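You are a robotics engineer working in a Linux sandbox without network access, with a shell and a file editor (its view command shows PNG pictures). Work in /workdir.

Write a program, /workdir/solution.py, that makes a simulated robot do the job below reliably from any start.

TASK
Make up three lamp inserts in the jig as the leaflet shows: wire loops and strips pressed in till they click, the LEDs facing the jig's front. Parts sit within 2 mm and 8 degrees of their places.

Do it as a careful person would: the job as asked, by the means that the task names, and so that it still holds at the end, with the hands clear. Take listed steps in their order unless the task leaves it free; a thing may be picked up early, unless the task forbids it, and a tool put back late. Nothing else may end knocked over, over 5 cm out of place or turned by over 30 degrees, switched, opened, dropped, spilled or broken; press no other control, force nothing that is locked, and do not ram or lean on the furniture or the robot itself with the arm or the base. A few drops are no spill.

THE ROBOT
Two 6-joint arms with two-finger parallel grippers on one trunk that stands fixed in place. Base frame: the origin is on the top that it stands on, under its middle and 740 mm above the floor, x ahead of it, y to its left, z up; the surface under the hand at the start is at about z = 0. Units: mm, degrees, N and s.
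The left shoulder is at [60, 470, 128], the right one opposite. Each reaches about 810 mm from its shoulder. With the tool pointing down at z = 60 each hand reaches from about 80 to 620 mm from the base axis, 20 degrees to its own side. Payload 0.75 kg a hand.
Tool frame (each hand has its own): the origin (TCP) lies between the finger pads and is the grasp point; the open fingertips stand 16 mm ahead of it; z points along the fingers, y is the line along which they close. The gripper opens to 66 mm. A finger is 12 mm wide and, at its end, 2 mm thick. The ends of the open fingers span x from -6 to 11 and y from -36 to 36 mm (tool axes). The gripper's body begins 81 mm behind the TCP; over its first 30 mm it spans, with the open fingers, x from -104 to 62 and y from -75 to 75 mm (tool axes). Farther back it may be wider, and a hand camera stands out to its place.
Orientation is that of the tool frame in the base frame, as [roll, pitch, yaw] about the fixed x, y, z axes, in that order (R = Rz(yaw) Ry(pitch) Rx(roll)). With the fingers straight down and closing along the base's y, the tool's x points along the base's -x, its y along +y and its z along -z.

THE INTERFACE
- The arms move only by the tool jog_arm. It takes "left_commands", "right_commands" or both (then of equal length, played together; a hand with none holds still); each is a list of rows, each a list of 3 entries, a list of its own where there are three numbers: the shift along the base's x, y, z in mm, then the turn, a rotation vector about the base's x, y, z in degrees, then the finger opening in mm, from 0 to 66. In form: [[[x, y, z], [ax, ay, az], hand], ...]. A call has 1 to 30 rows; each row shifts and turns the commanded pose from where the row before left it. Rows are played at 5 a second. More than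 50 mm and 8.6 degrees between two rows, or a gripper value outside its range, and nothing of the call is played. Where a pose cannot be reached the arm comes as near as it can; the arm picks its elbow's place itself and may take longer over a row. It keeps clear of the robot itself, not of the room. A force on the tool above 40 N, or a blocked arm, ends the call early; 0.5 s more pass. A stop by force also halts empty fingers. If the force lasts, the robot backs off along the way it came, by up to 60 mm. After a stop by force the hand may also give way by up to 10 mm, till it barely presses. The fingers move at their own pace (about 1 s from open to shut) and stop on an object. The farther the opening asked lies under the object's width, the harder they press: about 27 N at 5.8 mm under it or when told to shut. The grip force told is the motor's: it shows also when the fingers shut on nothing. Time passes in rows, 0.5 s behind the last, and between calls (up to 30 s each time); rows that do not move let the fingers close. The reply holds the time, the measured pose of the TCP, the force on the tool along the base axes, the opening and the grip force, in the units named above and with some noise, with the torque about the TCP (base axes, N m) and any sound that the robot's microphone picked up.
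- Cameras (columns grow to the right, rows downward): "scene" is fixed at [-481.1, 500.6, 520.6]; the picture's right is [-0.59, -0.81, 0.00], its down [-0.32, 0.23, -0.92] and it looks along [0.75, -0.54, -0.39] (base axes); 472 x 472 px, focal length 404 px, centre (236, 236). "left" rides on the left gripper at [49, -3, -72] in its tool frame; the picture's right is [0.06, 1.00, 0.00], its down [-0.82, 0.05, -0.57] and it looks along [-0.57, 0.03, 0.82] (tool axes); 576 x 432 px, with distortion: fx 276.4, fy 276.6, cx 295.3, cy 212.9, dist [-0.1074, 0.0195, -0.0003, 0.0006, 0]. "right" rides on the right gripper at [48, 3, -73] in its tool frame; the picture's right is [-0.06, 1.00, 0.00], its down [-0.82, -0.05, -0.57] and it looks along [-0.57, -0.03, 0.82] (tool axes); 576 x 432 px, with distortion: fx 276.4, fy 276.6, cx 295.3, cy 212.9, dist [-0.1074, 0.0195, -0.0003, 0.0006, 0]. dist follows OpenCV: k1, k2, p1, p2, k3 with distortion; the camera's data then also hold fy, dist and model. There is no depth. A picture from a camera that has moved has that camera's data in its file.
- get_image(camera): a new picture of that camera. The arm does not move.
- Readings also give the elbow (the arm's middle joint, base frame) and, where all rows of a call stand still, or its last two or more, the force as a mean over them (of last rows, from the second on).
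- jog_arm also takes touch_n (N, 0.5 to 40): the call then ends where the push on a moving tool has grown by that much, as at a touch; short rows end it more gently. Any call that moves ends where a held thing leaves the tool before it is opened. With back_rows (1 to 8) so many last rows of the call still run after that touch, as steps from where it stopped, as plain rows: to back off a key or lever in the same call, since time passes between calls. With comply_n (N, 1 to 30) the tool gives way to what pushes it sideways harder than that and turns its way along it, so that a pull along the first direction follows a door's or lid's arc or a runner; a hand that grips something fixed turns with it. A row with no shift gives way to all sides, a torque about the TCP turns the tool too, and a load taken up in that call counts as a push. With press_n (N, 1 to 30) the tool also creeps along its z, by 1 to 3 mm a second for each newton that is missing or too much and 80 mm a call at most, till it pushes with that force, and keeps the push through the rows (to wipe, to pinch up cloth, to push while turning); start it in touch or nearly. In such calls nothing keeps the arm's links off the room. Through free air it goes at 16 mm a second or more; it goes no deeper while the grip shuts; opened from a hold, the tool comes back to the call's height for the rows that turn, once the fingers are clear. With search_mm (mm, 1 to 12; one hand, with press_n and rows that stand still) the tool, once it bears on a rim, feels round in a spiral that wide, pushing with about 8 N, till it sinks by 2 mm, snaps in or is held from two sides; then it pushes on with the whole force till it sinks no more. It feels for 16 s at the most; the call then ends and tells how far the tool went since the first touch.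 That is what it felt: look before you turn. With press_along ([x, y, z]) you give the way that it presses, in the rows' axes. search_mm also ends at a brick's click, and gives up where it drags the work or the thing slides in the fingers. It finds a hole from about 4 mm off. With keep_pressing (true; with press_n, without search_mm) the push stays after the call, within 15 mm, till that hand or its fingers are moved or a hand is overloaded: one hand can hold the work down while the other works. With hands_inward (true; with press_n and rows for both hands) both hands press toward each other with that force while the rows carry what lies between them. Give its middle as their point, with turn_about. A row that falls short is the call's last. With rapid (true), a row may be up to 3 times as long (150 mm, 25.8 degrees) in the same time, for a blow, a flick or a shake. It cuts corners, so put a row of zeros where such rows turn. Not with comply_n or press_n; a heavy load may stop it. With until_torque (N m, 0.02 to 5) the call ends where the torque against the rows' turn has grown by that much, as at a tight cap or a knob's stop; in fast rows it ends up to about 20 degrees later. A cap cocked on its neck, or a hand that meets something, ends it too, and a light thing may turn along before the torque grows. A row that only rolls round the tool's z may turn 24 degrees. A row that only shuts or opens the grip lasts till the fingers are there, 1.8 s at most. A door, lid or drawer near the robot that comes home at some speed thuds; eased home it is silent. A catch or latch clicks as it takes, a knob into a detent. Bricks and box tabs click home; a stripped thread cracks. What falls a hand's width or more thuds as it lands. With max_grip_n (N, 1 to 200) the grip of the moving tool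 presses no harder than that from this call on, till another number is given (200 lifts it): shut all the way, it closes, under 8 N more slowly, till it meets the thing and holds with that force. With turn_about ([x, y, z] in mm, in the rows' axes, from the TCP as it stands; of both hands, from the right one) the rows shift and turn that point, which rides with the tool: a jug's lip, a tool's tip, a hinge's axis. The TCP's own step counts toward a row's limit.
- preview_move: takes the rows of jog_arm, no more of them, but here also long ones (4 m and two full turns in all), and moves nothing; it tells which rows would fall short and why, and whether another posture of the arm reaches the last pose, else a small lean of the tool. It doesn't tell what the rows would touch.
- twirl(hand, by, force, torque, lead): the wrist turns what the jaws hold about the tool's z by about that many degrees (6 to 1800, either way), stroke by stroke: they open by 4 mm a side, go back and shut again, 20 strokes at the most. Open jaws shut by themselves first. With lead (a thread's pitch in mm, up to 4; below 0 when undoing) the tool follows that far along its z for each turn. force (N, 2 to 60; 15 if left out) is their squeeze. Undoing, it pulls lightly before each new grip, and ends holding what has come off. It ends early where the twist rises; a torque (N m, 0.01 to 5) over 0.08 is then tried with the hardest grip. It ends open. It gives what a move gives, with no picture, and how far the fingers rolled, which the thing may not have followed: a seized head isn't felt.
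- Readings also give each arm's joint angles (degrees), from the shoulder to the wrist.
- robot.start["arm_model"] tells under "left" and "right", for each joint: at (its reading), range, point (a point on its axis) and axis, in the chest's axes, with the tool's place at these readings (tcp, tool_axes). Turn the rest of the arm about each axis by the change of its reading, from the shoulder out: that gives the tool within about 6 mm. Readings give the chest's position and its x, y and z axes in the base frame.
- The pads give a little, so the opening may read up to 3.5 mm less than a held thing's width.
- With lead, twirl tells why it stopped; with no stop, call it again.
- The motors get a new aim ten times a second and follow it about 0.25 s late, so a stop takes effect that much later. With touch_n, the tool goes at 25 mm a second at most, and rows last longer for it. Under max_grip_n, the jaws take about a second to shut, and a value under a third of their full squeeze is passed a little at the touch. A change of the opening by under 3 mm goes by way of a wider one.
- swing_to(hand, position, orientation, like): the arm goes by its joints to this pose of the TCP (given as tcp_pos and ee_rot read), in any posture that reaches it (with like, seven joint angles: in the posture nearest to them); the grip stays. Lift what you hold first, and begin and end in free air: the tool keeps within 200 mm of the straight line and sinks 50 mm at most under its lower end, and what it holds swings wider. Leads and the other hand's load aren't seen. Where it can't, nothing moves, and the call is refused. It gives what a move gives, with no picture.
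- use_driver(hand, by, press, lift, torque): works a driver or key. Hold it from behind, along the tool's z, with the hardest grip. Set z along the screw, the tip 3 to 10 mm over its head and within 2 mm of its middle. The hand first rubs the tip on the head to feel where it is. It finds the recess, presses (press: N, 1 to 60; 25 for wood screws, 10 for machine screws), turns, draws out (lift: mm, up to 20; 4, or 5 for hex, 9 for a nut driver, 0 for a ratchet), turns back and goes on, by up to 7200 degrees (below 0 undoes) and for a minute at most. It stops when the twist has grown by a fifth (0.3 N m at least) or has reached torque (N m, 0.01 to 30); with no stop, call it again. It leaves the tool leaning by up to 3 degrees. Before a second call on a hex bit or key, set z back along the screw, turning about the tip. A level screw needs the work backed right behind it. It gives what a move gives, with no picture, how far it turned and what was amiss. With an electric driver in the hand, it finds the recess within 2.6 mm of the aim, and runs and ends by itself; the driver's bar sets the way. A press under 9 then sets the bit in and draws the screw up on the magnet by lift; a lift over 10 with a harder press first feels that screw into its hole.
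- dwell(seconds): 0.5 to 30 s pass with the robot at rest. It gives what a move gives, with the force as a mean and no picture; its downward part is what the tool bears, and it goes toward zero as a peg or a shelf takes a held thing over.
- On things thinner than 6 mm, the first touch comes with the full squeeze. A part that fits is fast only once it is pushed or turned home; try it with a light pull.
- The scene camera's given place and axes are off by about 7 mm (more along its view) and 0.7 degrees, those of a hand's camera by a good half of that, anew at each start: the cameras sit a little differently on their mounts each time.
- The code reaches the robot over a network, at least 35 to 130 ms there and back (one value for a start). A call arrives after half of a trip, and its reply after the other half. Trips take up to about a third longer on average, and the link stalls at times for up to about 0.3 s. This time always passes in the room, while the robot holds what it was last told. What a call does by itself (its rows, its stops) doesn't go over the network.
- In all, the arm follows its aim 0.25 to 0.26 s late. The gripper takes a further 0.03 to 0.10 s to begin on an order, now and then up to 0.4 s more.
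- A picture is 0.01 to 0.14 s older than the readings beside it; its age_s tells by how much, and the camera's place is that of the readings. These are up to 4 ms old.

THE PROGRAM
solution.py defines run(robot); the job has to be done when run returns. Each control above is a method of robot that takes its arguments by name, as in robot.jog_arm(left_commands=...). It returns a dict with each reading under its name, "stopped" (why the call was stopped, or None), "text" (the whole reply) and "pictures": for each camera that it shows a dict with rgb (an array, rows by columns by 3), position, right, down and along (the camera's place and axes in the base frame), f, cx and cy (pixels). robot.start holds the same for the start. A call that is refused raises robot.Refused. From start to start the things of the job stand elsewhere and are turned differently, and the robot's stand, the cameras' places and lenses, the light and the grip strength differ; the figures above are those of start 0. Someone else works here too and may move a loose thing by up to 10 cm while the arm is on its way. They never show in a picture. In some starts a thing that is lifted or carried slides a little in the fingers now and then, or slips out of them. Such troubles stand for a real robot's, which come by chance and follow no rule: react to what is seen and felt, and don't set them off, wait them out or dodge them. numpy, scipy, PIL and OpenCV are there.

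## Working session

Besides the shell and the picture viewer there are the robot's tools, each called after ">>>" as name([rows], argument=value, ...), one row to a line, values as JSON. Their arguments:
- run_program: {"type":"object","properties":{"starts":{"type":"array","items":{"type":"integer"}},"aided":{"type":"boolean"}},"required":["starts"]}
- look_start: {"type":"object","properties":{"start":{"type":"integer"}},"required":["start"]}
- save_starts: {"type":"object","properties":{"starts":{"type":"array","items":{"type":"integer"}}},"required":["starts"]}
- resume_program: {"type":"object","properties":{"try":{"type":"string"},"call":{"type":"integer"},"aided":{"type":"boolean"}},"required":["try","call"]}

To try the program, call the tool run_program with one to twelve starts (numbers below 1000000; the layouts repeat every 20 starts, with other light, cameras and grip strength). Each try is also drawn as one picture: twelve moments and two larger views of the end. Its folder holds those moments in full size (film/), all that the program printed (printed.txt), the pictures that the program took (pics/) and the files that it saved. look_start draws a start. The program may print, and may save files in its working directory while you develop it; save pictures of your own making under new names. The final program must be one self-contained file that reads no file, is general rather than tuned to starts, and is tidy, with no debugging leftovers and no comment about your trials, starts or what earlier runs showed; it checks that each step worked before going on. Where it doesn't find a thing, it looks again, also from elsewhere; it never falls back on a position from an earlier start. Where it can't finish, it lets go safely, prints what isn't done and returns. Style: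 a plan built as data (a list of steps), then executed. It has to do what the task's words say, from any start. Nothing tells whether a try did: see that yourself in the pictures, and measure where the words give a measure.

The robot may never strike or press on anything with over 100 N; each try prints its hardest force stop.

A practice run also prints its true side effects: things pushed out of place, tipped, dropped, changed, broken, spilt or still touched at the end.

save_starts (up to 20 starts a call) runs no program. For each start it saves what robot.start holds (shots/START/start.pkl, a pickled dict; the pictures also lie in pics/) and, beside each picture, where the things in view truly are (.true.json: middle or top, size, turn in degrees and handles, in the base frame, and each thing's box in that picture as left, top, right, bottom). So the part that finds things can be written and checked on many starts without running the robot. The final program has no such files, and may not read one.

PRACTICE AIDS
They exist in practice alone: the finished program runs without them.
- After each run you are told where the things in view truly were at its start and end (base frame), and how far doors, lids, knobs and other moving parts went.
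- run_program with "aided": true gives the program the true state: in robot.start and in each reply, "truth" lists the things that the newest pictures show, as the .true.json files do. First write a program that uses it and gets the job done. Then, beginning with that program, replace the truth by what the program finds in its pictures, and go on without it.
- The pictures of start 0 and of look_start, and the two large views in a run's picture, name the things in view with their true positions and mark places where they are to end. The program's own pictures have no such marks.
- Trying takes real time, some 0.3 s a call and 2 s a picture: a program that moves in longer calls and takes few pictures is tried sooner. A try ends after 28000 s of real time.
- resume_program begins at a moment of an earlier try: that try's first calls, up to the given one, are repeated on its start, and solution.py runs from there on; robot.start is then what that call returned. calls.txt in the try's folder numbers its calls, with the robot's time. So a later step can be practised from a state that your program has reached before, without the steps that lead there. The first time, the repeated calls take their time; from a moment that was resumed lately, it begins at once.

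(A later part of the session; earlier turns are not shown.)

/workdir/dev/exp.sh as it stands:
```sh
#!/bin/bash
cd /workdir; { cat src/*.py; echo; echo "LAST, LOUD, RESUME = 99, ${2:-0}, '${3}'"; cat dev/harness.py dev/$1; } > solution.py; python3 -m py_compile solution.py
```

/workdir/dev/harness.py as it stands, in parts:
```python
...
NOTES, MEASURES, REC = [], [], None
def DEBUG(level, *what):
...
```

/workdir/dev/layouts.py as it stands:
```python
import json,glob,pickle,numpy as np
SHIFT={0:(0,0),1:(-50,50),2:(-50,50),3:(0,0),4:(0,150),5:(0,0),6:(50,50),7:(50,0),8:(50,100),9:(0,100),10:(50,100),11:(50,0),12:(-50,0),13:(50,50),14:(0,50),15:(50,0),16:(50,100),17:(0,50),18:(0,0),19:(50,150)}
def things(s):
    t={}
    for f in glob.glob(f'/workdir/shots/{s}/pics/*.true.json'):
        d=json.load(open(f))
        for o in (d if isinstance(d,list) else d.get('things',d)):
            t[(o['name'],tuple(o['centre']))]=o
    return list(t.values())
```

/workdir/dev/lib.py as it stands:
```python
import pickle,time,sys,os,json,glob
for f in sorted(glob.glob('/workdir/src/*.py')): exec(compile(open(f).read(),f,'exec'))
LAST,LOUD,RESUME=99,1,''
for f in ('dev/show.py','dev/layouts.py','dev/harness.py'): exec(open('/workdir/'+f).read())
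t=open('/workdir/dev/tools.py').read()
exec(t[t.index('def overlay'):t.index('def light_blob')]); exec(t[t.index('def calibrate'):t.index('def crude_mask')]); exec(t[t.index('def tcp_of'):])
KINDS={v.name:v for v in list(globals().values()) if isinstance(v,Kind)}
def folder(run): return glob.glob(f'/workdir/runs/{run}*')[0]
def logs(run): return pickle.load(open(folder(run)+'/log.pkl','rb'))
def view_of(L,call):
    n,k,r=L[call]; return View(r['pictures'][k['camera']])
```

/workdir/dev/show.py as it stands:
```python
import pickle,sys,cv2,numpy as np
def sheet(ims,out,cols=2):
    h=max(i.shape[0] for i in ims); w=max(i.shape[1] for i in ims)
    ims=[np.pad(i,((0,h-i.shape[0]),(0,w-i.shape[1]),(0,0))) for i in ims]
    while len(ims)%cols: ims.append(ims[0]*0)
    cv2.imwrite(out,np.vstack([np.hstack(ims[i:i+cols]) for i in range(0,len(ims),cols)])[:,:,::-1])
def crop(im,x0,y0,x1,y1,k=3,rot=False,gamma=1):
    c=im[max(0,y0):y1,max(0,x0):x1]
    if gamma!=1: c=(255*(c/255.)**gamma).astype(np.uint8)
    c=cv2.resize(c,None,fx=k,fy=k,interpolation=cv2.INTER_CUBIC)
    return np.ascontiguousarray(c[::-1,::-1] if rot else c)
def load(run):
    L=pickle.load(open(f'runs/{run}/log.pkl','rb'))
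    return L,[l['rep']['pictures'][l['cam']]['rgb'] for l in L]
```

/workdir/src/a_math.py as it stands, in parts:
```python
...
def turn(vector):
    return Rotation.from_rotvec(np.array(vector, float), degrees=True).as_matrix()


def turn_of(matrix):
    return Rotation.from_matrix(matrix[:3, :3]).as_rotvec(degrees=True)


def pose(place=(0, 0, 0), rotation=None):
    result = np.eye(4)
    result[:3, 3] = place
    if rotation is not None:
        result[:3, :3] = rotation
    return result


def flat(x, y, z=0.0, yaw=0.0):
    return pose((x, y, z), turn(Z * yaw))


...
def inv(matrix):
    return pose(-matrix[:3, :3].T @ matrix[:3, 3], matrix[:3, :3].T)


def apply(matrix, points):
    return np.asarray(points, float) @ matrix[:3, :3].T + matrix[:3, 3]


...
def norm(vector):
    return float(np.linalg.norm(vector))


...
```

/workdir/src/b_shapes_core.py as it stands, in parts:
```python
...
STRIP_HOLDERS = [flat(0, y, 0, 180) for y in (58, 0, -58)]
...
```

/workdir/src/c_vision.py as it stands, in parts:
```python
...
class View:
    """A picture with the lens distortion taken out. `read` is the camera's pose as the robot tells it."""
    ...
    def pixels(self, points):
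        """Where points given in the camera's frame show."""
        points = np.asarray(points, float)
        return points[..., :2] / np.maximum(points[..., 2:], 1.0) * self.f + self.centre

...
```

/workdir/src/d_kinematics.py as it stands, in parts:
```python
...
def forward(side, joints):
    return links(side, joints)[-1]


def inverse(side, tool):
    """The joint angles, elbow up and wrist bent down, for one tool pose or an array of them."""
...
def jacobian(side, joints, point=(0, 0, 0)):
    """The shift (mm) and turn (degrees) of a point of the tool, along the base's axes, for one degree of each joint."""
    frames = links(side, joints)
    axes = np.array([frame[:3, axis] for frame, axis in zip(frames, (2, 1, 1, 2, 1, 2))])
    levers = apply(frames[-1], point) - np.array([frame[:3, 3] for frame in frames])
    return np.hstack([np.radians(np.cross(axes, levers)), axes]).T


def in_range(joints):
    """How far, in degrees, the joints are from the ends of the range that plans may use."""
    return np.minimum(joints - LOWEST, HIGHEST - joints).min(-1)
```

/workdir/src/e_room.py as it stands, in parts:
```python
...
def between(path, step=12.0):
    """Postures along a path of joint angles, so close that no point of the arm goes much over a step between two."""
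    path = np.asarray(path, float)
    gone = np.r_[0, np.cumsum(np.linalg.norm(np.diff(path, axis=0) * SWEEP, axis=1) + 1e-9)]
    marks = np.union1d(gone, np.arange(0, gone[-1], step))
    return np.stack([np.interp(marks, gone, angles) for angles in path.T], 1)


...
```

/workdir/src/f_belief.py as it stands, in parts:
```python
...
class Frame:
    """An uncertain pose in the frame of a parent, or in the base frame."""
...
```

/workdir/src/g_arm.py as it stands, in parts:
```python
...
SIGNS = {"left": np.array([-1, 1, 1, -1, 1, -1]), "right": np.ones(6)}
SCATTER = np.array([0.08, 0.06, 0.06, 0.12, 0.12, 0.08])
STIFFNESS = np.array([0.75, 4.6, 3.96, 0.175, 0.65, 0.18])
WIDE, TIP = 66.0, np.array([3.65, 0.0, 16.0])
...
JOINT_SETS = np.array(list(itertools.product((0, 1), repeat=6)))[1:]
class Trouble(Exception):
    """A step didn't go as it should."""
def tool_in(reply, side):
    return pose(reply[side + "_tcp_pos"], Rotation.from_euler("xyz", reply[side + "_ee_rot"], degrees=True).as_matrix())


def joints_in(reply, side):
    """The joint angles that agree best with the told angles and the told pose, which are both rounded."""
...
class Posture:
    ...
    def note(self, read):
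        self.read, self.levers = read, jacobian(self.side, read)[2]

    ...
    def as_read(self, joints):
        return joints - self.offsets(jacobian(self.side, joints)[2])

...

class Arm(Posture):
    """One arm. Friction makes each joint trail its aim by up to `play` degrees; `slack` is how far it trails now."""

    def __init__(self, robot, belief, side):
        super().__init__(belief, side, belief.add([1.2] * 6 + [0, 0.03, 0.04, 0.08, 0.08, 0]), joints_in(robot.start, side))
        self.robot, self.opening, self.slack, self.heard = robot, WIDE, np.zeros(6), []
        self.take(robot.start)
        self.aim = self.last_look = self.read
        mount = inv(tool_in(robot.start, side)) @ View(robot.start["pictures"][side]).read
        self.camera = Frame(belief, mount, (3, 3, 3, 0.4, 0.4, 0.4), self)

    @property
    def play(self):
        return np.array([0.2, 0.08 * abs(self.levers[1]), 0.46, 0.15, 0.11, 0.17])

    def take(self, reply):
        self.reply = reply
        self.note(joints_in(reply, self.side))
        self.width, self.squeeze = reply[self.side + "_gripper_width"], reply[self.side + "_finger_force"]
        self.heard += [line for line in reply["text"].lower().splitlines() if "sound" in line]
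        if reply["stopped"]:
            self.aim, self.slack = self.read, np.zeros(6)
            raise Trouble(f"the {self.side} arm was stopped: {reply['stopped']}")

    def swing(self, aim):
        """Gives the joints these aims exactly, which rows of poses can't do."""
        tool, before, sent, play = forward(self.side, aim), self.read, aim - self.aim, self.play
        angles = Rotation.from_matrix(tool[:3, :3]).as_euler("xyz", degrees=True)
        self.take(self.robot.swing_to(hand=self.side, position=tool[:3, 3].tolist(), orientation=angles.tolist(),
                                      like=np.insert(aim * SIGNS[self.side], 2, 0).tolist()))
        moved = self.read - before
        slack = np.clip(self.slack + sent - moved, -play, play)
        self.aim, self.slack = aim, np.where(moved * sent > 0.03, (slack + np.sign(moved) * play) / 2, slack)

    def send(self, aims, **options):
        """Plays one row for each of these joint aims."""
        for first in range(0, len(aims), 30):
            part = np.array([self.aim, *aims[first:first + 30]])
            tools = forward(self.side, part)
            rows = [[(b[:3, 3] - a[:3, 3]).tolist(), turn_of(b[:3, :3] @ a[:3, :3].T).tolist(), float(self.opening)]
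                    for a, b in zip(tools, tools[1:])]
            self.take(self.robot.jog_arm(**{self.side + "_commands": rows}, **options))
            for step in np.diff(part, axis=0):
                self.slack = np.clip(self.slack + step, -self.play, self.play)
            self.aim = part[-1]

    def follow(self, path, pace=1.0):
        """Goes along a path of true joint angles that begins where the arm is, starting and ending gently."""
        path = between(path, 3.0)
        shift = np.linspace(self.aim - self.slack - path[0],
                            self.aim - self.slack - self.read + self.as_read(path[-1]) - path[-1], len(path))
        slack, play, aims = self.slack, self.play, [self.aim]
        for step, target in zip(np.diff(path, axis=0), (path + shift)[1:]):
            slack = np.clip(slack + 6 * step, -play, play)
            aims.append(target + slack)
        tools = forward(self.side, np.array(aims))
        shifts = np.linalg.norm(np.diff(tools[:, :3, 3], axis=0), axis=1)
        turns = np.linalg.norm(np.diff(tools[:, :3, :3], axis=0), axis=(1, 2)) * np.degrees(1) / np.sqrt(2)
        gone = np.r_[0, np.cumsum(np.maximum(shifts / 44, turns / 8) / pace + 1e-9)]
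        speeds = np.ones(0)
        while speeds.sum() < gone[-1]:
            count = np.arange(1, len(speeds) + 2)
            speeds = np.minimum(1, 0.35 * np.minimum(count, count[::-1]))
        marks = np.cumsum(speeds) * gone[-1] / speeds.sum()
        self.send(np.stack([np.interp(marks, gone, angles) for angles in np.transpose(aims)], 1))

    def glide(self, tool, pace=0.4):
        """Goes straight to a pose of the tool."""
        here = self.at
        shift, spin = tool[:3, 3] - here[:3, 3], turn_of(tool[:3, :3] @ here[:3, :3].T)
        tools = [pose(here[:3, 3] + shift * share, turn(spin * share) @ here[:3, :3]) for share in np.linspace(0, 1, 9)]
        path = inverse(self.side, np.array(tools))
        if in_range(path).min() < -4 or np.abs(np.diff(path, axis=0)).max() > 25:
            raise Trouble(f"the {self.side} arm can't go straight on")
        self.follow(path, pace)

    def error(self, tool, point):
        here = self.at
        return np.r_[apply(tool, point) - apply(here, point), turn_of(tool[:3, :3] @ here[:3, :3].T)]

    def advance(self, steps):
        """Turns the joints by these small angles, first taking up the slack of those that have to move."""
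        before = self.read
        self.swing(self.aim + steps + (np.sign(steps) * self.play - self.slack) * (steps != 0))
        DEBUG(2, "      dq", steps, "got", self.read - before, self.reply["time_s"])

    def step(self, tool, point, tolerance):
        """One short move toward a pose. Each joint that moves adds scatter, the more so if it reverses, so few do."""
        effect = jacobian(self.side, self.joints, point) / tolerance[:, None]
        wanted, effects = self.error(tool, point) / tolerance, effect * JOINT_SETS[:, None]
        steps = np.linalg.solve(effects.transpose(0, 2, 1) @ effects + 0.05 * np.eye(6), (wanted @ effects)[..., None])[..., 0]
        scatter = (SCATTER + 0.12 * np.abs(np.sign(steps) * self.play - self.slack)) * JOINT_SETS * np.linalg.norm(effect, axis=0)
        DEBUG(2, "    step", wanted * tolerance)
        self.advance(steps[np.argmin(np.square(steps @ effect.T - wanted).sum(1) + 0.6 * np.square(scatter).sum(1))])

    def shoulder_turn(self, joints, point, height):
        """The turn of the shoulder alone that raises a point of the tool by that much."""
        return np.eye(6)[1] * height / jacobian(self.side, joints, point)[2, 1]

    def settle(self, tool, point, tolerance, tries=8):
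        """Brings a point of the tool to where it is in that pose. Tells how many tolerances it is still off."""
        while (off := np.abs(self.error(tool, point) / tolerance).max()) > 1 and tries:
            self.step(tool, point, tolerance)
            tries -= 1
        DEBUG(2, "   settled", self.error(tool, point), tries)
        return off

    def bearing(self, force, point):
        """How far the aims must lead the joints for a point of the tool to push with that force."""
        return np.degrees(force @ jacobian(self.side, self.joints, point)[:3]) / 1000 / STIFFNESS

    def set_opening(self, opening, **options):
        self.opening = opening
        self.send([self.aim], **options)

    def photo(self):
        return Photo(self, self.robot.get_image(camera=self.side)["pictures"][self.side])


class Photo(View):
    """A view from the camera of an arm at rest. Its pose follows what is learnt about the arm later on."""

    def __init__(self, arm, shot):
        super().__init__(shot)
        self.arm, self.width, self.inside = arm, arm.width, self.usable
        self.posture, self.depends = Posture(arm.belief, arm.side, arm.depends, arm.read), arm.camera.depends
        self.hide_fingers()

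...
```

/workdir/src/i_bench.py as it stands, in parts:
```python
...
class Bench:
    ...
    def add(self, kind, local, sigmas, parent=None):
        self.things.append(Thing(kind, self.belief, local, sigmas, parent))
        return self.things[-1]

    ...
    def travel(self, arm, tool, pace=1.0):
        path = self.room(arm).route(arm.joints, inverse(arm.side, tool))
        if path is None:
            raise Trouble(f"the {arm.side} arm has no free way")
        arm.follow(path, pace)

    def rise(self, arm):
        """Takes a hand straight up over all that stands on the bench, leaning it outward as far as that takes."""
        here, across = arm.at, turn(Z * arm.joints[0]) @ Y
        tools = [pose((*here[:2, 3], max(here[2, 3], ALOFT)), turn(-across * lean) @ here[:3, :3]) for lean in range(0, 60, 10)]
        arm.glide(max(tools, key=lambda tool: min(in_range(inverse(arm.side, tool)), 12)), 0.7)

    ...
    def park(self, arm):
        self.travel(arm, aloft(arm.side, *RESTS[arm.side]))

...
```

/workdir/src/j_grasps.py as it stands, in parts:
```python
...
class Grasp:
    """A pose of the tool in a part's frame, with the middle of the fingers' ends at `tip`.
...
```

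```bash
cd /workdir && cp -r src /tmp/src_v1 && python3 - <<'E'
import re
p='src/g_arm.py'; s=open(p).read()
a=s.index('class Arm(Posture):'); b=s.index('class Photo(View):')
new='''class Arm(Posture):
    """One arm. Each joint comes to rest `droop` degrees short of its aim, give or take the `play` of its friction."""

    def __init__(self, robot, belief, side):
        super().__init__(belief, side, belief.add([1.2] * 6 + [0, 0.03, 0.04, 0.08, 0.08, 0]), joints_in(robot.start, side))
        self.robot, self.opening, self.bias, self.clicked = robot, WIDE, np.zeros(6), False
        self.take(robot.start)
        self.aim = self.last_look = self.read
        mount = inv(tool_in(robot.start, side)) @ View(robot.start["pictures"][side]).read
        self.camera = Frame(belief, mount, (3, 3, 3, 0.4, 0.4, 0.4), self)

    @property
    def play(self):
        return np.array([0.28, 0.1 + 0.06 * abs(self.levers[1]), 0.44, 0.15, 0.11, 0.2])

    @property
    def droop(self):
        return self.bias + SAG * self.levers

    def note_droop(self, sense, gain):
        """Learns from the last move, in which each joint went up (1), down (-1) or stayed (0)."""
        lead = self.aim - self.read - self.droop
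        self.bias = self.bias + gain * (lead - np.where(sense == 0, np.clip(lead, -self.play, self.play), sense * self.play))

    def take(self, reply):
        self.reply = reply
        self.note(joints_in(reply, self.side))
        self.width, self.squeeze = reply[self.side + "_gripper_width"], reply[self.side + "_finger_force"]
        self.clicked |= any(sound in str(reply.get("heard")) for sound in ("snap", "click"))
        DEBUG(1 if reply.get("heard") or reply["stopped"] else 9, "heard", reply.get("heard"), reply["stopped"])
        if reply["stopped"]:
            self.aim = self.read
            raise Trouble(f"the {self.side} arm was stopped: {reply['stopped']}")

    def swing(self, aim):
        """Gives the joints these aims, whatever they were before."""
        tool = forward(self.side, aim)
        angles = Rotation.from_matrix(tool[:3, :3]).as_euler("xyz", degrees=True)
        self.aim = aim
        self.take(self.robot.swing_to(hand=self.side, position=tool[:3, 3].tolist(), orientation=angles.tolist(),
                                      like=np.insert(aim * SIGNS[self.side], 2, 0).tolist()))

    def send(self, aims, **options):
        """Plays one row for each of these joint aims."""
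        for first in range(0, len(aims), 30):
            part = np.array([self.aim, *aims[first:first + 30]])
            tools = forward(self.side, part)
            rows = [[(b[:3, 3] - a[:3, 3]).tolist(), turn_of(b[:3, :3] @ a[:3, :3].T).tolist(), float(self.opening)]
                    for a, b in zip(tools, tools[1:])]
            reply = self.robot.jog_arm(**{self.side + "_commands": rows}, **options)
            self.aim = part[-1]
            self.take(reply)

    def follow(self, path, pace=1.0):
        """Goes along a path of true joint angles that begins where the arm is, starting and ending gently."""
        path = between(path, 3.0)
        goal = self.as_read(path[-1]) + self.bias + SAG * jacobian(self.side, path[-1])[2]
        shift = np.linspace(self.read + self.droop - path[0], goal - path[-1], len(path))
        play, aims = self.play, [self.aim]
        slack = np.clip(self.aim - self.read - self.droop, -play, play)
        for step, target in zip(np.diff(path, axis=0), (path + shift)[1:]):
            slack = np.clip(slack + 6 * step, -play, play)
            aims.append(target + slack)
        tools = forward(self.side, np.array(aims))
        shifts = np.linalg.norm(np.diff(tools[:, :3, 3], axis=0), axis=1)
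        turns = np.linalg.norm(np.diff(tools[:, :3, :3], axis=0), axis=(1, 2)) * np.degrees(1) / np.sqrt(2)
        gone = np.r_[0, np.cumsum(np.maximum(shifts / 44, turns / 8) / pace + 1e-9)]
        speeds = np.ones(2) * 0.35
        while speeds.sum() < gone[-1]:
            count = np.arange(1, len(speeds) + 2)
            speeds = np.minimum(1, 0.35 * np.minimum(count, count[::-1]))
        marks = np.cumsum(speeds) * gone[-1] / speeds.sum()
        aims = np.stack([np.interp(marks, gone, angles) for angles in np.transpose(aims)], 1)
        self.arrive(aims, slack)
        self.note_droop(np.sign(slack) * (np.abs(path[-1] - path[max(len(path) - 10, 0)]) > 3 * play), 0.5)

    def arrive(self, aims, slack):
        """The robot ignores a very small change of its aim, so the last row is made to roll the tool a little."""
        aims, sense = np.array(aims), 1 if slack[5] >= 0 else -1
        aims[-1, 5] += sense * self.play[5] - slack[5]
        aims[-2, 5] = aims[-1, 5] - sense * max(1.3, sense * (aims[-1, 5] - aims[-2, 5]))
        self.send(aims)

    def glide(self, tool, pace=0.4):
        """Goes straight to a pose of the tool."""
        here = self.at
        shift, spin = tool[:3, 3] - here[:3, 3], turn_of(tool[:3, :3] @ here[:3, :3].T)
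        tools = [pose(here[:3, 3] + shift * share, turn(spin * share) @ here[:3, :3]) for share in np.linspace(0, 1, 9)]
        path = inverse(self.side, np.array(tools))
        if in_range(path).min() < -4 or np.abs(np.diff(path, axis=0)).max() > 25:
            raise Trouble(f"the {self.side} arm can't go straight on")
        self.follow(path, pace)

    def error(self, tool, point):
        here = self.at
        return np.r_[apply(tool, point) - apply(here, point), turn_of(tool[:3, :3] @ here[:3, :3].T)]

    def advance(self, steps, free=True):
        """Turns the joints by small angles. Those that are to stay are aimed at the middle of their play."""
        before, slack = self.read, np.sign(steps) * self.play
        aim = self.read + self.droop + steps + slack
        self.arrive([(self.aim + aim) / 2, aim], slack)
        if free:
            self.note_droop(np.sign(self.read - before) * (np.abs(self.read - before) > 0.08), 0.3)
        DEBUG(2, "      dq", steps, "got", self.read - before, "bias", self.bias)

    def steps_for(self, move, point, tolerance):
        """Joint turns for a small move of a point of the tool. Each joint that turns adds scatter, so few do."""
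        effect = jacobian(self.side, self.joints, point) / tolerance[:, None]
        wanted, effects = move / tolerance, effect * JOINT_SETS[:, None]
        steps = np.linalg.solve(effects.transpose(0, 2, 1) @ effects + 0.05 * np.eye(6), (wanted @ effects)[..., None])[..., 0]
        scatter = SCATTER * JOINT_SETS * np.linalg.norm(effect, axis=0)
        return steps[np.argmin(np.square(steps @ effect.T - wanted).sum(1) + 0.6 * np.square(scatter).sum(1))]

    def shoulder_turn(self, joints, point, height):
        """The turn of the shoulder alone that raises a point of the tool by that much."""
        return np.eye(6)[1] * height / jacobian(self.side, joints, point)[2, 1]

    def settle(self, tool, point, tolerance, tries=8):
        """Brings a point of the tool to where it is in that pose. Tells how many tolerances it is still off."""
        if norm(self.error(tool, point)[:3]) > 12:
            self.glide(tool, 0.3)
        while (off := np.abs(self.error(tool, point) / tolerance).max()) > 1 and tries:
            DEBUG(2, "    step", self.error(tool, point))
            self.advance(self.steps_for(self.error(tool, point), point, tolerance))
            tries -= 1
        DEBUG(2, "   settled", self.error(tool, point), tries)
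        return off

    def push(self, steps, force, point):
        """Turns the joints by small angles and has a point of the tool bear down with about that force beyond."""
        bearing = -np.degrees(force * jacobian(self.side, self.joints, point)[2]) / 1000 / STIFFNESS
        self.send([self.read + self.droop + steps + np.sign(steps) * self.play + bearing])

    def set_opening(self, opening, **options):
        self.opening = opening
        self.send([self.aim], **options)

    def photo(self):
        return Photo(self, self.robot.get_image(camera=self.side)["pictures"][self.side])


'''
s=s[:a]+new+s[b:]
s=s.replace("SCATTER = np.array([0.08, 0.06, 0.06, 0.12, 0.12, 0.08])","SCATTER = np.array([0.1, 0.1, 0.16, 0.1, 0.1, 0.0])\nSAG = np.array([0, 0.12, 0.16, 0.19, 0, 0])")
open(p,'w').write(s)
E
cat > dev/e11.py <<'E'

def experiment(bench):
    arms=list(bench.arms.values()); l,rt=arms
    for a in arms: a.swing(a.read)
    for a in arms: bench.rise(a)
    bench.unknown=[]
    HOVER=np.array((0.6,0.6,1.3,1.5,1.5,1.2))
    def suite(arm,T,point,name):
        bench.travel(arm,pose(Z*25)@T); DEBUG(0,name,arm.read,'travel err',arm.error(pose(Z*25)@T,point))
        res=[]
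        for i in range(10):
            c=REC.count; off=arm.settle(T,point,HOVER); n=REC.count-c
            e0=arm.error(T,point); q=inverse(arm.side,T); low=forward(arm.side,q+arm.shoulder_turn(q,point,-7))
            arm.advance(arm.shoulder_turn(arm.joints,point,arm.error(low,point)[2]),False)
            e1=arm.error(low,point); res.append(np.r_[n,e0[:3],e1[:3]])
        res=np.array(res); DEBUG(0,'n',res[:,0],'hover rms',np.sqrt((res[:,1:4]**2).mean(0)),'low mean',res[:,4:].mean(0),'sd',res[:,4:].std(0))
    g=Grasp(90,20,Z*15,0,0); suite(l,flat(269,0,80,180)@g.tool,inv(g.tool)[:3,3],'cap')
    g=Grasp(270,60,Z*57,0,0); suite(l,flat(269,-90,80,180)@g.tool,inv(g.tool)[:3,3],'strip')
    bench.park(l)
    g=Grasp(90,15,Z*17,0,0); T=flat(269,0,80,0)@g.tool; suite(rt,T,inv(g.tool)[:3,3],'loop')
PLAN=[(experiment,)]
E
cat > /tmp/t.py <<'E'
exec(open('/workdir/dev/lib.py').read())
for side,g,at in (('left',Grasp(90,20,Z*15,0,0),flat(269,0,80,180)),('left',Grasp(270,60,Z*57,0,0),flat(269,-90,80,180)),('left',Grasp(90,60,Z*57,0,0),flat(269,-90,80,180)),('right',Grasp(90,15,Z*17,0,0),flat(269,0,80,0))):
    print(inverse(side,at@g.tool), (at@g.tool)[:3,2])
E
python3 /tmp/t.py
```

```text
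[-62.39  21.19  85.71 -11.06  55.72  32.45] [-0.   -0.34 -0.94]
[ -74.33   69.96   11.23   32.56  154.24 -142.11] [ 0.    0.87 -0.5 ]
[-60.87  21.03  96.49 -77.44  25.59  91.7 ] [-0.   -0.87 -0.5 ]
[ 63.42  23.86  80.01   7.48  62.85 -29.22] [ 0.    0.26 -0.97]
```

```bash
cd /workdir && sed -i 's/Grasp(270,60,Z\*57/Grasp(90,60,Z*57/' dev/e11.py && dev/exp.sh e11.py 0
```

```text
(no output)
```

>>> run_program(starts=[0,5])

```text
start 0: the program ran to its end; ended at 165 s after 143 calls; force stops 0; side effects: none; picture: runs/018_start0/film.png
truly, at the start (base frame, mm): switch cap middle [193.0, 202.0, 11.0], turned -19.0 degrees; switch cap middle [97.0, 8.0, 11.0], turned 22.0 degrees; switch cap middle [232.0, 391.0, 11.0], turned -173.0 degrees; wire loop middle [239.0, -229.0, 24.0], turned -90.0 degrees; light strip middle [367.0, 348.0, 156.0], turned 180.0 degrees; wire loop middle [291.0, -229.0, 24.0], turned -90.0 degrees; light strip middle [367.0, 290.0, 156.0], turned 180.0 degrees; wire loop middle [291.0, -274.0, 24.0], turned -90.0 degrees; wire loop middle [291.0, -321.0, 24.0], turned -90.0 degrees; light strip middle [367.0, 232.0, 156.0], turned 180.0 degrees; led stick middle [357.0, -532.0, 44.0], turned -90.0 degrees; insert leaflet middle [498.0, -73.0, 133.0], turned -74.0 degrees; battery middle [313.0, -532.0, 35.0], turned -90.0 degrees; led stick middle [357.0, -580.0, 44.0], turned -90.0 degrees; battery middle [313.0, -580.0, 35.0], turned -90.0 degrees; white knob middle [220.0, -510.0, 8.0], turned -90.0 degrees
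truly, at the end (base frame, mm): switch cap middle [193.0, 202.0, 11.0], turned -19.0 degrees; switch cap middle [97.0, 8.0, 11.0], turned 22.0 degrees; switch cap middle [232.0, 391.0, 11.0], turned -173.0 degrees; wire loop middle [239.0, -229.0, 24.0], turned -90.0 degrees; light strip middle [367.0, 344.0, 156.0], turned 180.0 degrees; wire loop middle [291.0, -229.0, 24.0], turned -90.0 degrees; light strip middle [367.0, 290.0, 156.0], turned 180.0 degrees; wire loop middle [291.0, -274.0, 24.0], turned -90.0 degrees; light strip middle [367.0, 232.0, 156.0], turned 180.0 degrees; insert leaflet middle [498.0, -73.0, 133.0], turned -74.0 degrees
[0] == 0 experiment () wall 0
[5] cap [-62.1   20.39  82.51 -10.72  60.32  31.39] travel err [-1.34 -1.42  3.1  -0.5  -0.51 -0.37]
[56] n [6. 4. 8. 7. 5. 2. 1. 3. 2. 3.] hover rms [0.38 0.4  0.42] low mean [-0.64  0.42 -1.27] sd [0.56 0.66 1.85]
[57] strip [-60.82  18.81  94.24 -69.5   26.61  82.69] travel err [-1.41  0.79 -3.52  0.37  0.12 -0.25]
[92] n [8. 2. 2. 2. 2. 3. 1. 1. 2. 2.] hover rms [0.38 0.35 0.61] low mean [-0.18  0.34 -0.99] sd [0.66 0.59 1.57]
[94] loop [ 63.65  22.47  77.02   7.49  66.82 -28.2 ] travel err [ 2.8  -1.3  -2.1  -0.45 -0.17  0.25]
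[143] n [3. 3. 2. 5. 2. 3. 1. 6. 6. 8.] hover rms [0.35 0.3  0.59] low mean [-0.49 -0.26 -1.28] sd [0.37 0.56 2.08]
calls 143 pics 0 wall 162 cpu 1

start 5: the program ran to its end; ended at 152 s after 144 calls; force stops 0; side effects: none; picture: runs/018_start5/film.png
truly, at the start (base frame, mm): switch cap middle [309.0, 425.0, 11.0], turned -142.0 degrees; switch cap middle [122.0, 2.0, 11.0], turned -25.0 degrees; switch cap middle [116.0, 224.0, 11.0], turned -156.0 degrees; wire loop middle [239.0, -229.0, 24.0], turned -90.0 degrees; wire loop middle [239.0, -274.0, 24.0], turned -90.0 degrees; light strip middle [367.0, 348.0, 156.0], turned 180.0 degrees; wire loop middle [239.0, -319.0, 24.0], turned -90.0 degrees; wire loop middle [291.0, -229.0, 24.0], turned -90.0 degrees; light strip middle [367.0, 290.0, 156.0], turned 180.0 degrees; wire loop middle [291.0, -274.0, 24.0], turned -90.0 degrees; wire loop middle [291.0, -321.0, 24.0], turned -90.0 degrees; light strip middle [367.0, 232.0, 156.0], turned 180.0 degrees; insert leaflet middle [519.0, -23.0, 133.0], turned -105.0 degrees; led stick middle [357.0, -532.0, 44.0], turned -90.0 degrees; battery middle [313.0, -532.0, 35.0], turned -90.0 degrees; led stick middle [357.0, -580.0, 44.0], turned -90.0 degrees
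truly, at the end (base frame, mm): switch cap middle [309.0, 425.0, 11.0], turned -142.0 degrees; switch cap middle [122.0, 2.0, 11.0], turned -25.0 degrees; switch cap middle [116.0, 224.0, 11.0], turned -156.0 degrees; wire loop middle [239.0, -229.0, 24.0], turned -90.0 degrees; light strip middle [368.0, 348.0, 156.0], turned 180.0 degrees; wire loop middle [291.0, -229.0, 24.0], turned -90.0 degrees; light strip middle [367.0, 290.0, 156.0], turned 180.0 degrees; wire loop middle [291.0, -274.0, 24.0], turned -90.0 degrees; light strip middle [367.0, 232.0, 156.0], turned 180.0 degrees; insert leaflet middle [519.0, -23.0, 133.0], turned -105.0 degrees
[0] == 0 experiment () wall 0
[5] cap [-62.51  19.74  82.83 -10.5   59.8   31.41] travel err [ 0.85  0.22 -1.14  0.13  0.1   0.02]
[50] n [9. 1. 1. 4. 4. 1. 2. 7. 1. 5.] hover rms [0.27 0.36 0.59] low mean [-0.11  0.41 -1.86] sd [0.37 0.59 0.96]
[51] strip [-60.72  18.83  94.13 -69.19  27.02  82.61] travel err [-1.16  0.34 -3.5   0.26  0.14  0.08]
[98] n [4. 2. 1. 8. 3. 3. 5. 8. 2. 1.] hover rms [0.49 0.37 0.9 ] low mean [ 0.34  0.33 -1.61] sd [1.02 0.61 1.49]
[100] loop [ 63.31  22.76  75.82   7.21  67.33 -28.4 ] travel err [-2.49 -2.84 -6.2  -0.7   0.3   0.29]
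[144] n [3. 2. 1. 3. 5. 6. 1. 6. 4. 3.] hover rms [0.28 0.27 0.65] low mean [-0.15 -0.02 -1.41] sd [0.45 0.51 1.42]
calls 144 pics 0 wall 150 cpu 1
```

```bash
cd /workdir && cat > /tmp/v.py <<'E'
exec(open('/workdir/dev/lib.py').read())
L,M=logs('016'); P,ats=pickle.load(open('/tmp/rack.pkl','rb'))
ims=[]
for m,at in list(zip(M,ats))[:2]:
    v=view_of(L,m[0])
    for s in STRIP_HOLDERS[:2]:
        zs=np.arange(20,200,.2); ys=np.arange(-12,12,.2)
        pts=np.stack(np.meshgrid([.5],ys,zs,indexing='ij'),-1)[0]
        px=v.pixels(apply(at@s,pts)).astype(np.float32)
        im=cv2.remap(v.image,px,None,cv2.INTER_CUBIC)
        yel=(im[...,0]-im[...,2])[50:70].mean(0)
        from scipy.signal import find_peaks
        print(zs[find_peaks(yel,prominence=.06)[0]])
        ims.append((np.clip(im,0,1)**1.6*255).astype(np.uint8))
        print((im[55:65,200:300].mean((0,1))**2*255))
cv2.imwrite('/workdir/view/a.png',np.vstack(ims)[:,:,::-1])
E
OMP_NUM_THREADS=1 python3 /tmp/v.py
```

```text
[ 55.   84.4 113.2]
[ 98.94  97.23 102.36]
[ 55.4  84.6 113. ]
[122.47 127.06 136.8 ]
[ 55.6  85.4 114.2 142.8 170.6 198. ]
[118.62 120.23 129.57]
[ 55.4  85.  108.2 170.4]
[130.28 134.39 144.29]
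```

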